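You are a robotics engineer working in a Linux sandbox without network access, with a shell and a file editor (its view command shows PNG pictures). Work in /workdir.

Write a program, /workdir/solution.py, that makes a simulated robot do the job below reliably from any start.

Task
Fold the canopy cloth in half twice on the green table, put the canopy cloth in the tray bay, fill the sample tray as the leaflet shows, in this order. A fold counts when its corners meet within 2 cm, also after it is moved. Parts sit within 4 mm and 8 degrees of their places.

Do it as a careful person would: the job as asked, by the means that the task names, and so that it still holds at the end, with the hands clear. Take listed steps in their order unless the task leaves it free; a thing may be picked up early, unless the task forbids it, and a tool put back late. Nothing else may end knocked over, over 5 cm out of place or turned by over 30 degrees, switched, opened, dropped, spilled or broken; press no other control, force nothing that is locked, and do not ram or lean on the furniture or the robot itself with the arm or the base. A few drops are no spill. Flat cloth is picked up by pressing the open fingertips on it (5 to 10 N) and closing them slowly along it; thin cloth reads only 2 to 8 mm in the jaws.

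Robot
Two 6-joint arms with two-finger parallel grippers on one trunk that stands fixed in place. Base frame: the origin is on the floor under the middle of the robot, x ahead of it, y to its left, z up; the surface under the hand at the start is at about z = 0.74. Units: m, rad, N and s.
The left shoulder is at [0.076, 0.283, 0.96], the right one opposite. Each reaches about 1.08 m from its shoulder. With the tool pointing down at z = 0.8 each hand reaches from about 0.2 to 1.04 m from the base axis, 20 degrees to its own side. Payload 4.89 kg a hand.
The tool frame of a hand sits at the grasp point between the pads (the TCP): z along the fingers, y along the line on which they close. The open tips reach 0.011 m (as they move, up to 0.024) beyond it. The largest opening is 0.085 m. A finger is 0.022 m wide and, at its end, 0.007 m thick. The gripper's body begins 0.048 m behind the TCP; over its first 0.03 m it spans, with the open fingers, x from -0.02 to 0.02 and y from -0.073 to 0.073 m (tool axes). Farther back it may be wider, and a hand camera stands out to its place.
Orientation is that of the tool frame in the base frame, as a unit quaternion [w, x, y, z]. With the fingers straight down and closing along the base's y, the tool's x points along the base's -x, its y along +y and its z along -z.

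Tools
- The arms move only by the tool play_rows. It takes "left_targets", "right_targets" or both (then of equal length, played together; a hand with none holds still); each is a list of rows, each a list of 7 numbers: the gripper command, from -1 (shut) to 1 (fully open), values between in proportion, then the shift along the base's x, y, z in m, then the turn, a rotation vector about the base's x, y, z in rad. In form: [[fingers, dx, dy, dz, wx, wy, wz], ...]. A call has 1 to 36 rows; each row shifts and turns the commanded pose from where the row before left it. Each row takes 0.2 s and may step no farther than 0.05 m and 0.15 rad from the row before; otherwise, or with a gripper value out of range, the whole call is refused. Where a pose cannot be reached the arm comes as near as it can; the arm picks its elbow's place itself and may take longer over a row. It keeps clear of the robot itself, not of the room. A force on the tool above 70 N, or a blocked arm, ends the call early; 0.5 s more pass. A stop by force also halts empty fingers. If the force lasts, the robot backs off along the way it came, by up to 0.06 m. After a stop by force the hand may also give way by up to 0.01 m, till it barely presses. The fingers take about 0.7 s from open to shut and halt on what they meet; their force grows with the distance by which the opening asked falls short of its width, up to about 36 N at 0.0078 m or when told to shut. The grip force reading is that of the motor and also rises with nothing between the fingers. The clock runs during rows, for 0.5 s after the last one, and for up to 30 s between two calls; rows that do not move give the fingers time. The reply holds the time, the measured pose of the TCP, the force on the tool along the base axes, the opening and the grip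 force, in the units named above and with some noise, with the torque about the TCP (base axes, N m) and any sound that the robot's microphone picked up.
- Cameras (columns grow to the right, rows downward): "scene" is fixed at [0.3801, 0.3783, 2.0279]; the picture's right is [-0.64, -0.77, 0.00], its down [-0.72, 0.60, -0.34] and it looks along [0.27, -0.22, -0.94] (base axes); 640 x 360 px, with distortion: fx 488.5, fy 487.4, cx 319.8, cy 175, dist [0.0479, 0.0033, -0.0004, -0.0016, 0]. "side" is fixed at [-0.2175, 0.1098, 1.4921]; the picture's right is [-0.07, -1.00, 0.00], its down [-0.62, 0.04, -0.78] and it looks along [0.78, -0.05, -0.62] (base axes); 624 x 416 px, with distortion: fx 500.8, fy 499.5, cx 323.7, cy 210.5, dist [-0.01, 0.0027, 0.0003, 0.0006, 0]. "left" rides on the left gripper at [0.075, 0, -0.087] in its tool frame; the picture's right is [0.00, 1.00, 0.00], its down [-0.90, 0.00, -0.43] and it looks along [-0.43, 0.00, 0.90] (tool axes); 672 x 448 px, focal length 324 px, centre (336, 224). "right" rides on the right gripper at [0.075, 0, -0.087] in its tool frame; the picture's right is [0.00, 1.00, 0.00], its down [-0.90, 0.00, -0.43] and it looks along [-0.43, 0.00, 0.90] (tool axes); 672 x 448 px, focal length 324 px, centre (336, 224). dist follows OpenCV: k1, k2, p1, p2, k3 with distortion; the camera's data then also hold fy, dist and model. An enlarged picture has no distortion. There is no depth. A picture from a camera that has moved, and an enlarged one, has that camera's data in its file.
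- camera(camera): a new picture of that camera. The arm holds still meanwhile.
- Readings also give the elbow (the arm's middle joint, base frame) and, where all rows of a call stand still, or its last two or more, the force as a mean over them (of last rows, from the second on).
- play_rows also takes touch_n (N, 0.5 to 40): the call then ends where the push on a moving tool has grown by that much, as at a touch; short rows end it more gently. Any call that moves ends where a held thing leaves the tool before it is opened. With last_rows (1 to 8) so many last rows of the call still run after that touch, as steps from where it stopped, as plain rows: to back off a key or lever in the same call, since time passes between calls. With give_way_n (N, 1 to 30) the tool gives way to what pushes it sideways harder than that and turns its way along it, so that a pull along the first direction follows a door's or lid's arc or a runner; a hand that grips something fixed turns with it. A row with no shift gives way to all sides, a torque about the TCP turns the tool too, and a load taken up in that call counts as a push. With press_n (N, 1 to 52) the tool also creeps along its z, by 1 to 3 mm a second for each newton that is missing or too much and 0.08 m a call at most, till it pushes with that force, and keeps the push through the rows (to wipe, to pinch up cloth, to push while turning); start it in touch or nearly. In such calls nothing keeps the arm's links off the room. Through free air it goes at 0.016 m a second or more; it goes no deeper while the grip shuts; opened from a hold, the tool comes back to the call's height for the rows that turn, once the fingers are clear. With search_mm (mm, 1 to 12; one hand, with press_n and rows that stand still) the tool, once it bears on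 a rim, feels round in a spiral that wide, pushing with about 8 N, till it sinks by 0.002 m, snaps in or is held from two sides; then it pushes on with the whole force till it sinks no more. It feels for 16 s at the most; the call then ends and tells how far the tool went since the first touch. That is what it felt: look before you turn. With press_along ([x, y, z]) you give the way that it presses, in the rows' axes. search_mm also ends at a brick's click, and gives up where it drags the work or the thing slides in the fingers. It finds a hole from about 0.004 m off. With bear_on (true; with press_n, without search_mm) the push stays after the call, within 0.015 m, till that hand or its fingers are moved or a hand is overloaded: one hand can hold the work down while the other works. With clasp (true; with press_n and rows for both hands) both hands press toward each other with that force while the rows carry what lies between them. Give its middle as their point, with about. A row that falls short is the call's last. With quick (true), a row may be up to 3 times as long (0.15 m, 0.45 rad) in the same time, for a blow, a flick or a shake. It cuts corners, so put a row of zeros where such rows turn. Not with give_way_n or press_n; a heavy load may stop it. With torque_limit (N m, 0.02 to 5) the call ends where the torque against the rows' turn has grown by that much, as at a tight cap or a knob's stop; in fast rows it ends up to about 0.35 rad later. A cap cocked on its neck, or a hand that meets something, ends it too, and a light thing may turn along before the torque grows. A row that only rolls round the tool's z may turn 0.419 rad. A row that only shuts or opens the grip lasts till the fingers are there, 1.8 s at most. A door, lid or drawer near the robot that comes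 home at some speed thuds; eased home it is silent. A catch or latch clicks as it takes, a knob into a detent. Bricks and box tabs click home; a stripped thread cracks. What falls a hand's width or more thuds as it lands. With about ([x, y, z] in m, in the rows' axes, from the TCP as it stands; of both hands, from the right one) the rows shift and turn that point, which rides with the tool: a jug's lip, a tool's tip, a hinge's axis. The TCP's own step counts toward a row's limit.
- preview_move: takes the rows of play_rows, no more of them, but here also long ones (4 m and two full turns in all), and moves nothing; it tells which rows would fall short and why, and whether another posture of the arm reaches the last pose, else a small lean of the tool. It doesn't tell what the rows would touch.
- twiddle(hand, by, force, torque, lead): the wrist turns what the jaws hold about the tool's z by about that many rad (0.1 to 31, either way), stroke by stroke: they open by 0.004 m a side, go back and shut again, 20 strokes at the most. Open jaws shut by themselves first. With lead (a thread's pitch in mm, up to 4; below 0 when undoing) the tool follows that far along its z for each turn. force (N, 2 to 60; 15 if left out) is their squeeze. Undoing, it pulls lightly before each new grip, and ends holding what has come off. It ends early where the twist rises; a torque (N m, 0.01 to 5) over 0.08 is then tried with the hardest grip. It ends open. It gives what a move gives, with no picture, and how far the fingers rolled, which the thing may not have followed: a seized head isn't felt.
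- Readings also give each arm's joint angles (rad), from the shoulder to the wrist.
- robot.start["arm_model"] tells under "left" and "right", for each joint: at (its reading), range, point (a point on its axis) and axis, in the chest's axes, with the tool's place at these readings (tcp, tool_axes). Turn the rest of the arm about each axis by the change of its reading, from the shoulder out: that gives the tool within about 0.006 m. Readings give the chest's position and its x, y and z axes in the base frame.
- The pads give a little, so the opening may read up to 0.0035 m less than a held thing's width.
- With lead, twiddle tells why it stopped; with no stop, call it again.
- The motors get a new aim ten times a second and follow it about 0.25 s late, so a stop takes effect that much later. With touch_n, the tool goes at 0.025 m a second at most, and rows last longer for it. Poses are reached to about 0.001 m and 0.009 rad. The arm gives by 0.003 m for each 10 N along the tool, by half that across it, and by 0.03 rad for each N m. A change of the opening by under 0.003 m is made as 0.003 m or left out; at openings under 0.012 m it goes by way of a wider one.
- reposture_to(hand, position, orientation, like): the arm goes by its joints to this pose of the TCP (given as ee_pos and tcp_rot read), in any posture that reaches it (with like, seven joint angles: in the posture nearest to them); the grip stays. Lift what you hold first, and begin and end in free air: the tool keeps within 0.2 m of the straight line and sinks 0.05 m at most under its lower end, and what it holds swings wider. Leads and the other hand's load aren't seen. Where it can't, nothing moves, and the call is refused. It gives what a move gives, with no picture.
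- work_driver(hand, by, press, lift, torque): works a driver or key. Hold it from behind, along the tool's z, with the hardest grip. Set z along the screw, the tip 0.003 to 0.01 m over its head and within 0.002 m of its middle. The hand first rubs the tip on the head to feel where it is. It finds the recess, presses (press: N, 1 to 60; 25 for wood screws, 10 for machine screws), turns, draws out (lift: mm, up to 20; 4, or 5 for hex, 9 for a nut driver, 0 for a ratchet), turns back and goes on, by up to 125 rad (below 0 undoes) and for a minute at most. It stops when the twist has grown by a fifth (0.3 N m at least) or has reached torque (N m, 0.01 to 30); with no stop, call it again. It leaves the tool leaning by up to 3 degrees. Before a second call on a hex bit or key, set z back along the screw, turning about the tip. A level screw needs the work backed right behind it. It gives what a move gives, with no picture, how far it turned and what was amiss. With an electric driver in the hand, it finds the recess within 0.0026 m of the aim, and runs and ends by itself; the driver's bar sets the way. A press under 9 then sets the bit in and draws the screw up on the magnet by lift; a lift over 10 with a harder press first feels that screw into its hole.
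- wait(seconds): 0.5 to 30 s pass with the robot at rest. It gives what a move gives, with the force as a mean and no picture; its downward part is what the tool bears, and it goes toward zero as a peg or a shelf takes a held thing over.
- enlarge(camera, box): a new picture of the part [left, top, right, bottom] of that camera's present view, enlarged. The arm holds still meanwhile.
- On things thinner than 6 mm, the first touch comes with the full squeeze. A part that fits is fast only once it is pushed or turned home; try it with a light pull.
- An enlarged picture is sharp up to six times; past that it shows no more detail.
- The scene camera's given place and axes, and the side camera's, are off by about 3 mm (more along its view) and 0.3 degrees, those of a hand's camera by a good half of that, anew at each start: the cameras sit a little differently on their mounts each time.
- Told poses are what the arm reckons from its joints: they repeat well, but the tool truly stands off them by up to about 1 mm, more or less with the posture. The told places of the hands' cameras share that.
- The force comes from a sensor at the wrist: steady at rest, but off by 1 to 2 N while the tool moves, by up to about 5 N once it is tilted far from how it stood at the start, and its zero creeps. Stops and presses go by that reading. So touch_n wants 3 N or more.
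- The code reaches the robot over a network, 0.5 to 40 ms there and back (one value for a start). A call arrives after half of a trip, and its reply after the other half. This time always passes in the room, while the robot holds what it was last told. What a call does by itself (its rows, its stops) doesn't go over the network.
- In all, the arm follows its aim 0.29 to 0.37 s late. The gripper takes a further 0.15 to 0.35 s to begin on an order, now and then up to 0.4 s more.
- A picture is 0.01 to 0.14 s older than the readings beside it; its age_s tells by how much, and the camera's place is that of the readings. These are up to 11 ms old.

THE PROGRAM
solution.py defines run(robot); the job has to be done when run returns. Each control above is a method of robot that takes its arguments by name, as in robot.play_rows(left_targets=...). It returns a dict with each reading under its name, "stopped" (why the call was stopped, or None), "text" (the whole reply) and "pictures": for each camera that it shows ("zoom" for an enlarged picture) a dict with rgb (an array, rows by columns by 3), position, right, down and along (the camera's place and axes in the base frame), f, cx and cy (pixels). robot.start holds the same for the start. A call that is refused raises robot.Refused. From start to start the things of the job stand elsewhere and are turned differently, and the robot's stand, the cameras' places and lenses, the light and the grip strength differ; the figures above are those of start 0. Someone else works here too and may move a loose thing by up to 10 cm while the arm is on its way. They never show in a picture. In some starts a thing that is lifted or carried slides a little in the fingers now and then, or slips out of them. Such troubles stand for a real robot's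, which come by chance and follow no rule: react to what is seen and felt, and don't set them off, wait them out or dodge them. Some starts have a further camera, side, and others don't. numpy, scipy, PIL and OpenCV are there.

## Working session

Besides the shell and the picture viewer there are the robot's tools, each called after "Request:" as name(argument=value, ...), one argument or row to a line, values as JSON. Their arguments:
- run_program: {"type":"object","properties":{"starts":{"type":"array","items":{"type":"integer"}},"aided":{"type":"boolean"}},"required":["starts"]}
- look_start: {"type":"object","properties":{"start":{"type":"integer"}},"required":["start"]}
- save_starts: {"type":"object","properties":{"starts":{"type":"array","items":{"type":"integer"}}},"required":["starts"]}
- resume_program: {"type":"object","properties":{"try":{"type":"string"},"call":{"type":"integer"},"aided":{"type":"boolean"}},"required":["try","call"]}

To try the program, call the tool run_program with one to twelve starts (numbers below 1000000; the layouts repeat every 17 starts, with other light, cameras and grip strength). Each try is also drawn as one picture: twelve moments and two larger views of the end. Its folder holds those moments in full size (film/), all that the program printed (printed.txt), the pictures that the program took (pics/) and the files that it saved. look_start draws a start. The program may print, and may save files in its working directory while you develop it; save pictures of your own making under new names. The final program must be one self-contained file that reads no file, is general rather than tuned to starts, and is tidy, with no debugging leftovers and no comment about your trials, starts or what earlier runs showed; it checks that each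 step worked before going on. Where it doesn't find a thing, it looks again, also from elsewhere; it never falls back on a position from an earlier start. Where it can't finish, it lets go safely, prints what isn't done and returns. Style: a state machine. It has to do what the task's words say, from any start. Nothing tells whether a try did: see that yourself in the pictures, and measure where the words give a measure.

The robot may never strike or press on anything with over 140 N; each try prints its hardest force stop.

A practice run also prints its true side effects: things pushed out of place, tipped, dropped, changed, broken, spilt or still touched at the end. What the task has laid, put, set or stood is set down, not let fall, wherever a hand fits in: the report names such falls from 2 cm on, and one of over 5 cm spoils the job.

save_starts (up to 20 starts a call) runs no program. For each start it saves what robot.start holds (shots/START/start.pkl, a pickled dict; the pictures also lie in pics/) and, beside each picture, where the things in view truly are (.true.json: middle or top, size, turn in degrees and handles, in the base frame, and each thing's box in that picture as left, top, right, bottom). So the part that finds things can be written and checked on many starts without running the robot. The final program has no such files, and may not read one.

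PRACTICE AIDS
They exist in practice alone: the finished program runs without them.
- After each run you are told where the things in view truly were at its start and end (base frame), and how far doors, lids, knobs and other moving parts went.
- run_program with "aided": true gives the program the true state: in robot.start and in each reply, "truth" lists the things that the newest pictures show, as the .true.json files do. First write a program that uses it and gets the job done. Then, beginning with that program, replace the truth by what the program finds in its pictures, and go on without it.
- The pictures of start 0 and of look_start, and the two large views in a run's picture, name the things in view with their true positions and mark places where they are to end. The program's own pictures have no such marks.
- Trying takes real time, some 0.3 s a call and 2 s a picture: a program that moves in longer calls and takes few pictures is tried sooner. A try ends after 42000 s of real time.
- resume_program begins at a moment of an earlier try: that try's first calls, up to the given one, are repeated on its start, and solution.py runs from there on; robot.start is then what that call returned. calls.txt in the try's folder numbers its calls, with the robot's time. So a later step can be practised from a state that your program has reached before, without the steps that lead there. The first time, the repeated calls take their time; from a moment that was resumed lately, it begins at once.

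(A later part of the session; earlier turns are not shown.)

View /workdir/tmp/a.png

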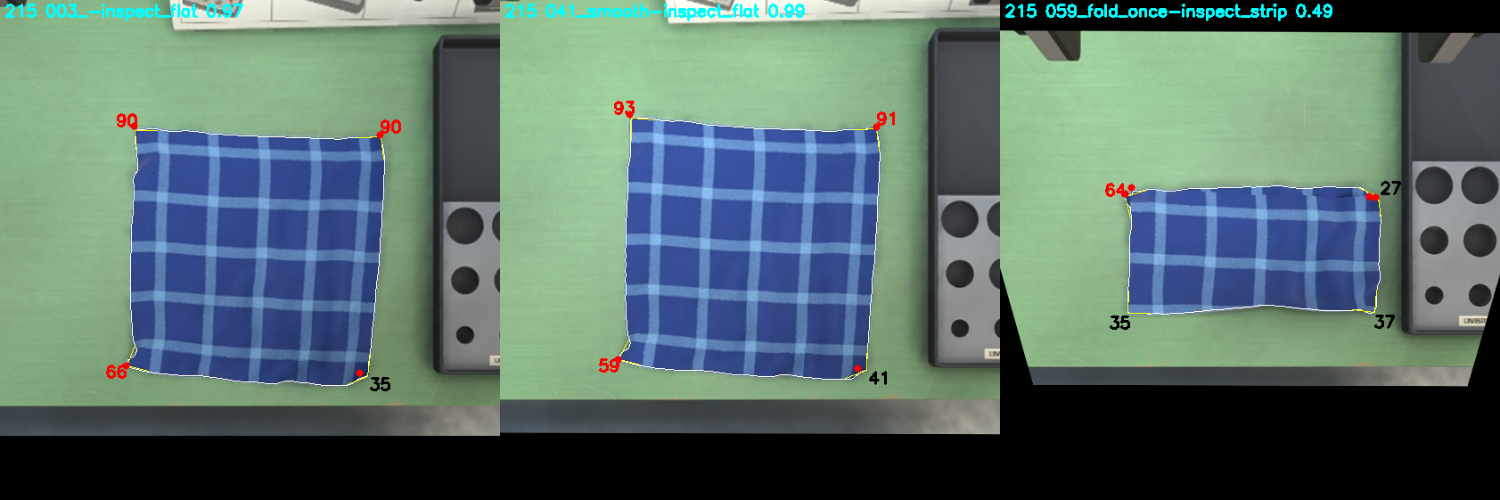

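```bash
cd /workdir; wc -l src/*.py; cat build.sh
```

```text
   483 src/a_base.py
   261 src/b_scene.py
   166 src/c_sheet.py
   543 src/d_cloth.py
   130 src/dbg.py
   310 src/e_parts.py
   376 src/f_fill.py
   307 src/g_job.py
    37 src/x_carry.py
    17 src/x_drop.py
     3 src/x_exp.py
    10 src/x_look.py
     9 src/x_parts.py
    73 src/x_pinch.py
     2 src/x_res.py
    21 src/x_spread.py
  2748 total
#!/bin/bash
# build.sh a b c -> solution.py ; stdin appended if "-" is given
cd /workdir/src; cat "$@" > /workdir/solution.py; python3 -m py_compile /workdir/solution.py
```

```bash
cd /workdir; cat src/a_base.py
```

```text
import collections
import copy
import functools
import itertools

import cv2
import numpy as np
from scipy import ndimage, optimize
from scipy.spatial.transform import Rotation

HANDS = ("left", "right")
OUTWARD = {"left": -1.0, "right": 1.0}
UP = np.array([0.0, 0.0, 1.0])
FINGERS_DOWN = Rotation.from_quat([0, 1, 0, 0])
JAW_MAX = 0.085
LENS = np.array([0.075, 0.0, -0.087])
SIGHT = np.array([-0.18, 0.0, 0.984])


# ---------------------------------------------------------------- geometry

def norm(v):
    return float(np.linalg.norm(v))


def unit(v):
    v = np.asarray(v, float)
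    return v / max(norm(v), 1e-9)


def wrap(angle, period=2 * np.pi):
    return (angle + period / 2) % period - period / 2


def heading(v):
    return float(np.arctan2(v[1], v[0]))


def toward(angle):
    return np.array([np.cos(angle), np.sin(angle)])


def left_of(v):
    return np.array([-v[1], v[0]])


def turned(v, angle):
    return np.asarray(v) @ np.array([toward(angle), left_of(toward(angle))])


def at(xy, z):
    return np.array([xy[0], xy[1], z], float)


def inside(points, size, centre=(0.0, 0.0)):
    return (np.abs(np.asarray(points)[..., :2] - centre) <= np.asarray(size) / 2).all(-1)


class Frame:
    """A level frame, given by its origin and turn in the frame that it is based on."""

    def __init__(self, origin, yaw):
        self.origin = np.array(origin, float)
        self.yaw = float(yaw)
        self.axes = Rotation.from_euler("z", yaw).as_matrix()

    def to_base(self, p):
        return self.origin + np.asarray(p) @ self.axes.T

    def from_base(self, p):
        return (np.asarray(p) - self.origin) @ self.axes

    def nudged(self, x, y, yaw, z=0.0):
        return Frame(self.origin + [x, y, z], self.yaw + yaw)


class Pose:
    """A tool pose: place, turn about the upright, and the lean of the fingers.

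    With no lean the hand's camera sits opposite to toward(yaw) and the jaws
    close across it. The lean is a level vector: where the fingers point, in rad.
    """

    def __init__(self, p, yaw, lean=(0.0, 0.0)):
        self.p = np.array(p, float)
        self.yaw = float(yaw)
        self.lean = np.array(lean, float)
        tilt = Rotation.from_rotvec([self.lean[1], -self.lean[0], 0.0])
        self.rot = tilt * Rotation.from_rotvec(self.yaw * UP) * FINGERS_DOWN
        self.axes = self.rot.as_matrix()

    @staticmethod
    def of(p, rot):
        z = rot.apply(UP)
        lean = unit(z[:2]) * np.arccos(np.clip(-z[2], -1, 1))
        level = Rotation.from_rotvec([-lean[1], lean[0], 0.0]) * rot
        return Pose(p, heading(level.apply([-1.0, 0, 0])), lean)

    def moved(self, shift):
        return Pose(self.p + shift, self.yaw, self.lean)

    def backed(self, distance):
        return self.moved(-distance * self.axes[:, 2])

    def placed(self, p):
        return Pose(p, self.yaw, self.lean)

    def blend(self, other, s):
        return Pose(self.p + s * (other.p - self.p), self.yaw + s * (other.yaw - self.yaw),
                    self.lean + s * (other.lean - self.lean))


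class View:
    """A picture with its camera's data, in a given frame."""

    def __init__(self, picture, frame):
        self.rgb = np.asarray(picture["rgb"])
        self.height, self.width = self.rgb.shape[:2]
        self.eye = frame.from_base(picture["position"])
        axes = np.array([picture[k] for k in ("right", "down", "along")], float) @ frame.axes
        self.axes = Rotation.from_matrix(axes).as_matrix()
        self.focal = np.array([picture["f"], picture.get("fy", picture["f"])], float)
        self.centre = np.array([picture["cx"], picture["cy"]], float) - 0.5
        self.dist = np.array(picture.get("dist", np.zeros(5)), float)
        self.free = np.pad(np.ones((self.height - 4, self.width - 4), np.uint8), 2)

    def remounted(self, error):
        """The same picture from a camera that is shifted and turned by error, in its own axes."""
        view = copy.copy(self)
        view.eye = self.eye + error[:3] @ self.axes
        view.axes = Rotation.from_rotvec(error[3:]).as_matrix() @ self.axes
        return view

    def _bend(self, n):
        k1, k2, p1, p2, k3 = self.dist[:5]
        x, y = n[..., 0], n[..., 1]
        r2 = np.minimum(x * x + y * y, 3.0)
        k = 1 + r2 * (k1 + r2 * (k2 + r2 * k3))
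        return np.stack([x * k + 2 * p1 * x * y + p2 * (r2 + 2 * x * x),
                         y * k + p1 * (r2 + 2 * y * y) + 2 * p2 * x * y], -1)

    def pixel(self, points):
        c = (np.asarray(points, float) - self.eye) @ self.axes.T
        n = c[..., :2] / np.maximum(c[..., 2:], 1e-4)
        return (self._bend(n) if self.dist.any() else n) * self.focal + self.centre

    def ray(self, pixels):
        seen = (np.asarray(pixels, float) - self.centre) / self.focal
        n = seen
        if self.dist.any():
            for _ in range(6):
                n = n + seen - self._bend(n)
        return np.concatenate([n, np.ones_like(n[..., :1])], -1) @ self.axes

    def ground(self, pixels, z=0.0):
        ray = self.ray(pixels)
        return self.eye + ray * ((z - self.eye[2]) / ray[..., 2:])

    def shows(self, points):
        uv = np.round(np.clip(self.pixel(points), 0, [self.width - 1, self.height - 1])).astype(int)
        return self.free[uv[..., 1], uv[..., 0]] > 0

    def frames(self, points):
        """Whether all the points lie well before the camera, and some of them in its picture."""
        size = np.array([self.width, self.height])
        return ((points - self.eye) @ self.axes[2]).min() > 0.07 and inside(self.pixel(points), size, size / 2).any()

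    def without(self, things):
        """The same picture, in which these things count as not seen."""
        view = copy.copy(self)
        view.free = self.free.copy()
        for thing in things:
            view.hide(thing.points())
        return view

    def box(self, points):
        """The part of the picture to enlarge for these points."""
        uv = self.pixel(points)
        size = np.array([self.width, self.height])
        half = size / 2 * np.clip((np.ptp(uv, axis=0) / size).max(), 1 / 6, 1)
        centre = np.clip((uv.min(0) + uv.max(0)) / 2, half, size - half)
        return [*(centre - half), *(centre + half)]

    def hide(self, points):
        """Marks what lies behind the hull of these points as not seen."""
        points = points[(points - self.eye) @ self.axes[2] > 0.01]
        if len(points) > 2:
            hull = cv2.convexHull(np.clip(self.pixel(points), -9999, 9999).astype(np.int32))
            cv2.fillConvexPoly(self.free, hull, 0)
            cv2.polylines(self.free, [hull], True, 0, int(self.focal[0] / 30))

    def sample(self, points, image=None):
        """The picture's values at a 2-D array of points; 0 outside of it."""
        uv = np.clip(self.pixel(points), -9, 9999).astype(np.float32)
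        return cv2.remap(self.rgb if image is None else image, uv[..., 0], uv[..., 1], cv2.INTER_LINEAR)


class Grid:
    """A raster over the table: columns along x, rows along y."""

    def __init__(self, low, high, step):
        self.low, self.step = np.array(low, float), step
        self.size = np.round((np.array(high) - self.low) / step).astype(int) + 1

    def points(self, z=0.0):
        x, y = np.meshgrid(*(self.low[k] + self.step * np.arange(self.size[k]) for k in (0, 1)))
        return np.stack([x, y, np.full_like(x, z)], -1)

    def cell(self, xy):
        return (np.asarray(xy)[..., :2] - self.low) / self.step

    def place(self, cells):
        return self.low + self.step * np.asarray(cells)

    def read(self, image, xy):
        cells = self.cell(xy)
        return ndimage.map_coordinates(image, [cells[..., 1], cells[..., 0]], order=1, output=float)


class Block:
    """Something in the way: an upright prism over a rectangle with round corners."""

    def __init__(self, centre, size, top, yaw=0.0, radius=0.0):
        self.centre, self.half = np.array(centre[:2], float), np.array(size, float) / 2
        self.top, self.radius = top, radius
        self.axes = np.array([toward(yaw), left_of(toward(yaw))])

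    def beside(self, points):
        out = np.abs((points[..., :2] - self.centre) @ self.axes.T) - self.half
        return np.linalg.norm(np.maximum(out, 0), axis=-1) + np.minimum(out.max(-1), 0) - self.radius

    def points(self):
        corners = self.centre + (self.half + self.radius) * [[1, 1], [1, -1], [-1, -1], [-1, 1]] @ self.axes
        return np.array([at(xy, z) for xy in corners for z in (0.0, self.top)])

    def gap(self, points):
        beside, above = self.beside(points), points[..., 2] - self.top
        return np.hypot(np.maximum(beside, 0), np.maximum(above, 0)) + np.minimum(np.maximum(beside, above), 0)


# ---------------------------------------------------------------- the robot

def finger_length(opening):
    """How far the fingertips reach beyond the TCP."""
    return float(np.interp(opening, [0, 0.045, 0.065, JAW_MAX], [0.0235, 0.0225, 0.019, 0.012]))


@functools.lru_cache(64)
def hand_outline(opening):
    """Points on the outside of the fingers, and of the rest of the hand, in tool axes."""
    def skin(profile):
        rings = np.vstack([np.linspace(a, b, 5) for a, b in zip(profile, profile[1:])])
        return np.vstack([rings * [x, y, 1] for x in (-1, 0, 1) for y in (-1, 1)])

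    half, tip = opening / 2, finger_length(opening)
    knuckle = 0.061 + 0.1 * opening, -0.061 - 0.29 * opening
    fingers = skin([(0.011, half, tip - 0.037), (0.011, half, tip), (0.011, half + 0.007, tip),
                    (0.008, half + 0.013, tip - 0.006), (0.008, half + 0.013, tip - 0.036)])
    body = skin([(0.014, half + 0.014, tip - 0.038), (0.014, half + 0.031, tip - 0.045),
                 (0.014, *knuckle), (0.037, 0.03, -0.1), (0.037, 0.03, -0.15)])
    palm = skin([(0.019, 0.0, -0.047), (0.019, 0.025, -0.047)])
    camera = [(x, y, z) for x, z in ((0.088, -0.082), (0.066, -0.092), (0.097, -0.103), (-0.052, -0.082))
              for y in (-0.013, 0.013)]
    return fingers, np.vstack([body, palm, camera])


Posture = collections.namedtuple("Posture", "stretch pitch roll spine")


class Arm:
    """What one arm can reach, from the robot's own model of it."""

    THICK = np.array([0.07] * 7 + [0.06, 0.06, 0.05])

    def __init__(self, start, hand):
        model = start["arm_model"][hand]
        point = np.array(model["point"]) + start["chest position"]
        tcp = np.array(model["tcp"]) + start["chest position"]
        across = np.array(model["axis"][1])
        self.root = at(point[0], point[1][2])
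        self.upper = norm(np.cross(point[3] - point[1], across))
        self.fore = norm(np.cross(point[4] - point[3], across))
        self.offset = float((point[5] - point[0]) @ across)
        self.wrist = float((point[6] - point[5]) @ np.cross(across, UP))
        self.tool = norm(np.cross(tcp - point[5], model["axis"][5]))

    def posture(self, p, axes):
        """The share of its length that the arm stretches, the wrist's pitch and roll, and points along the arm."""
        x, _, z = axes.T
        head = p - self.tool * z
        bearing = self.bearing(head)
        ahead = at(toward(bearing), 0)
        outward = unit(np.cross(z, np.cross(UP, ahead)))
        wrist = head - self.wrist * outward
        far, high = (wrist - self.root) @ ahead, wrist[2] - self.root[2]
        span = np.hypot(far, high)
        rise = np.arctan2(high, far) + np.arccos(np.clip(
            (self.upper ** 2 + span ** 2 - self.fore ** 2) / (2 * self.upper * span), -1, 1))
        elbow = self.root + self.upper * (np.cos(rise) * ahead + np.sin(rise) * UP)
        end = self.root + far * ahead + high * UP
        spine = np.vstack([np.linspace(elbow, end, 6), (end + wrist) / 2, wrist, wrist - 0.03 * outward, head])
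        roll = np.arctan2(np.cross(-x, outward) @ z, -x @ outward)
        pitch = heading([(end - elbow)[2], (end - elbow) @ ahead]) % (2 * np.pi) + heading([outward @ ahead, outward[2]])
        return Posture(float(span / (self.upper + self.fore)), pitch, float(roll), spine)

    def bearing(self, p):
        w = p - self.root
        return heading(w) - float(np.arcsin(np.clip(self.offset / max(norm(w[:2]), 1e-6), -1, 1)))


class Rig:
    """Moves and pictures, in the frame of the work place."""

    STRETCH = 0.978
    PITCH = 4.68
    ROLL = 2.9
    FLOORS = ("table", "plate")

    def __init__(self, robot):
        self.robot = robot
        self.last = robot.start
        self.arms = {hand: Arm(robot.start, hand) for hand in HANDS}
        self.jaws = {hand: JAW_MAX for hand in HANDS}
        self.frame = Frame([0, 0, 0], 0)
        self.mounts = {hand: np.zeros(6) for hand in HANDS}
        self.blocks = {}

    def call(self, control, **arguments):
        reply = getattr(self.robot, control)(**arguments)
        if "left_ee_pos" in reply:
            self.last = reply
        return reply

    def view(self, camera, box=None):
        """A new picture, or that part of it enlarged."""
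        if box is None:
            picture = self.call("camera", camera=camera)["pictures"][camera]
        else:
            picture = self.call("enlarge", camera=camera, box=[int(round(v)) for v in box])["pictures"]["zoom"]
        view = View(picture, self.frame)
        if camera in HANDS:
            pose = self.pose(camera)
            fingers, body = hand_outline(self.width(camera))
            for part in (fingers, body[body[:, 0] < 0.02]):
                for side in (-1, 1):
                    view.hide(pose.p + part[part[:, 1] * side >= 0] @ pose.axes.T)
            view = view.remounted(self.mounts[camera])
        return view

    def wait(self, seconds):
        self.call("wait", seconds=seconds)

    def width(self, hand):
        return self.last[hand + "_width"]

    def force(self, hand):
        return np.array(self.last[hand + "_contact_force"]) @ self.frame.axes

    def pose(self, hand):
        w, x, y, z = self.last[hand + "_tcp_rot"]
        rot = Rotation.from_euler("z", -self.frame.yaw) * Rotation.from_quat([x, y, z, w])
        return Pose.of(self.frame.from_base(self.last[hand + "_ee_pos"]), rot)

    def tip(self, hand):
        pose = self.pose(hand)
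        return pose.p + finger_length(self.width(hand)) * pose.axes[:, 2]

    def posture(self, hand, pose):
        posture = self.arms[hand].posture(self.frame.to_base(pose.p), self.frame.axes @ pose.axes)
        return posture._replace(spine=self.frame.from_base(posture.spine))

    def bearing(self, hand, p):
        """The yaw at which the hand at p has its camera toward the arm."""
        return self.arms[hand].bearing(self.frame.to_base(p)) - self.frame.yaw

    def reaches(self, hand, pose):
        posture = self.posture(hand, pose)
        return posture.stretch <= self.STRETCH and posture.pitch <= self.PITCH and abs(posture.roll) <= self.ROLL

    def room(self, hand, pose, opening=0.0, without=()):
        """The least gap between the hand or its arm and the known things; fingers may touch what is worked on."""
        fingers, body = (pose.p + points @ pose.axes.T for points in hand_outline(opening))
        points = np.vstack([self.posture(hand, pose).spine, body, fingers])
        thick = np.pad(Arm.THICK, (0, len(body) + len(fingers)))
        return min((float((block.gap(points) - thick)[:-len(fingers) if name in self.FLOORS else None].min())
                    for name, block in self.blocks.items() if name not in without), default=1.0)

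    def room_along(self, hand, path):
        """The least room on the way from where the hand is through these poses."""
        poses = [self.unwound(hand, pose) for pose in [self.pose(hand), *path]]
        return min(self.room(hand, a.blend(b, s), self.jaws[hand])
                   for a, b in zip(poses, poses[1:]) for s in np.linspace(0.1, 1, 10))

    def apart(self, poses):
        """The least distance between the middle lines of the two arms at these poses."""
        left, right = (self.posture(hand, poses[hand]).spine for hand in HANDS)
        return float(np.linalg.norm(left[:, None] - right, axis=-1).min())

    def tipped(self, hand, tip, yaw, lean=(0.0, 0.0), way=None, opening=0.0, most=1.1):
        """The pose with the fingertips at tip that leans no farther along way than the reach needs, or None."""
        way = toward(self.bearing(hand, tip)) if way is None else way
        for more in np.arange(0.0, most, 0.04):
            pose = Pose(tip, yaw, np.asarray(lean) + more * way)
            pose = pose.moved(-finger_length(opening) * pose.axes[:, 2])
            if self.reaches(hand, pose):
                return pose
        return None

    def facing(self, hand, target, distance, yaw=None, sight=SIGHT, pitch=0.0):
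        """The steepest pose from which the hand's camera has the target along sight, in the tool's axes."""
        way = self.bearing(hand, target)
        yaw = way if yaw is None else yaw
        for lean in np.arange(0.0, 1.1, 0.05):
            pose = Pose(target, yaw, pitch * toward(yaw) + lean * toward(way))
            pose = pose.moved(-pose.axes @ (LENS + distance * sight))
            if self.reaches(hand, pose):
                break
        return pose

    def unwound(self, hand, pose):
        """The pose with its yaw counted the way that the wrist can roll."""
        bearing = self.bearing(hand, pose.p)
        return Pose(pose.p, bearing + wrap(pose.yaw - bearing), pose.lean)

    def move(self, paths, speed=0.22, turn=0.7, jaws=None, **options):
        """Takes each hand through its list of poses, both in step; True unless it was stopped."""
        for hand, opening in (jaws or {}).items():
            self.jaws[hand] = opening
        paths = {hand: [self.unwound(hand, pose) for pose in [self.pose(hand)] + list(path)]
                 for hand, path in paths.items()}
        legs = len(next(iter(paths.values()))) - 1
        spans = [max(max(norm(p[k + 1].p - p[k].p) / speed,
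                         (abs(p[k + 1].yaw - p[k].yaw) + norm(p[k + 1].lean - p[k].lean)) / turn, 1e-6)
                     for p in paths.values()) for k in range(legs)]
        ends = np.concatenate([[0], np.cumsum(spans)])
        count = int(np.ceil(ends[-1] / 0.2))
        pace = np.ones(count) if count < 3 else np.array([0.35, 0.75] + [1.0] * (count - 2) + [0.7, 0.3])
        marks = np.interp(np.cumsum(pace) / pace.sum() * ends[-1], ends, np.arange(legs + 1))
        rows = {}
        for hand, path in paths.items():
            poses = [path[0]]
            for mark in marks:
                k = min(int(mark), legs - 1)
                poses.append(path[k].blend(path[k + 1], mark - k))
            rows[hand] = [self.row(hand, b.p - a.p, (b.rot * a.rot.inv()).as_rotvec())
                          for a, b in zip(poses, poses[1:])]
        return self.play(rows, **options)

    def go(self, hand, *poses, jaws=None, **options):
        return self.move({hand: poses}, jaws=None if jaws is None else {hand: jaws}, **options)

    def rest(self, hand):
        """A pose in which the hand is out of the other's way."""
        root = self.frame.from_base(self.arms[hand].root)[:2]
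        p = at(root + 0.48 * unit([0.6 * OUTWARD[hand], -0.15] - root), 0.3)
        return self.tipped(hand, p, self.bearing(hand, p))

    def make_way(self, hand, pose, jaws=None):
        """Takes the hand to a pose in free air, and the other hand to its rest."""
        other = HANDS[hand == "left"]
        paths = {hand: [pose]}
        if norm(self.pose(other).p - self.rest(other).p) > 0.02:
            paths[other] = [self.rest(other)]
            if norm((self.pose(other).p - pose.p)[:2]) < 0.25:
                self.move({other: paths.pop(other)})
        return self.move(paths, jaws=None if jaws is None else {hand: jaws})

    def row(self, hand, shift=(0, 0, 0), spin=(0, 0, 0), jaws=None):
        opening = self.jaws[hand] if jaws is None else jaws
        command = np.clip(2 * opening / JAW_MAX - 1, -1, 1)
        return [float(v) for v in (command, *self.frame.axes @ shift, *self.frame.axes @ spin)]

    def play(self, rows, **options):
        count = len(next(iter(rows.values())))
        for first in range(0, count, 36):
            part = {hand + "_targets": r[first:first + 36] for hand, r in rows.items()}
            if self.call("play_rows", **part, **options)["stopped"]:
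                return False
        return True

    def set_jaws(self, jaws):
        self.jaws.update(jaws)
        self.play({hand: [self.row(hand)] for hand in jaws})
```

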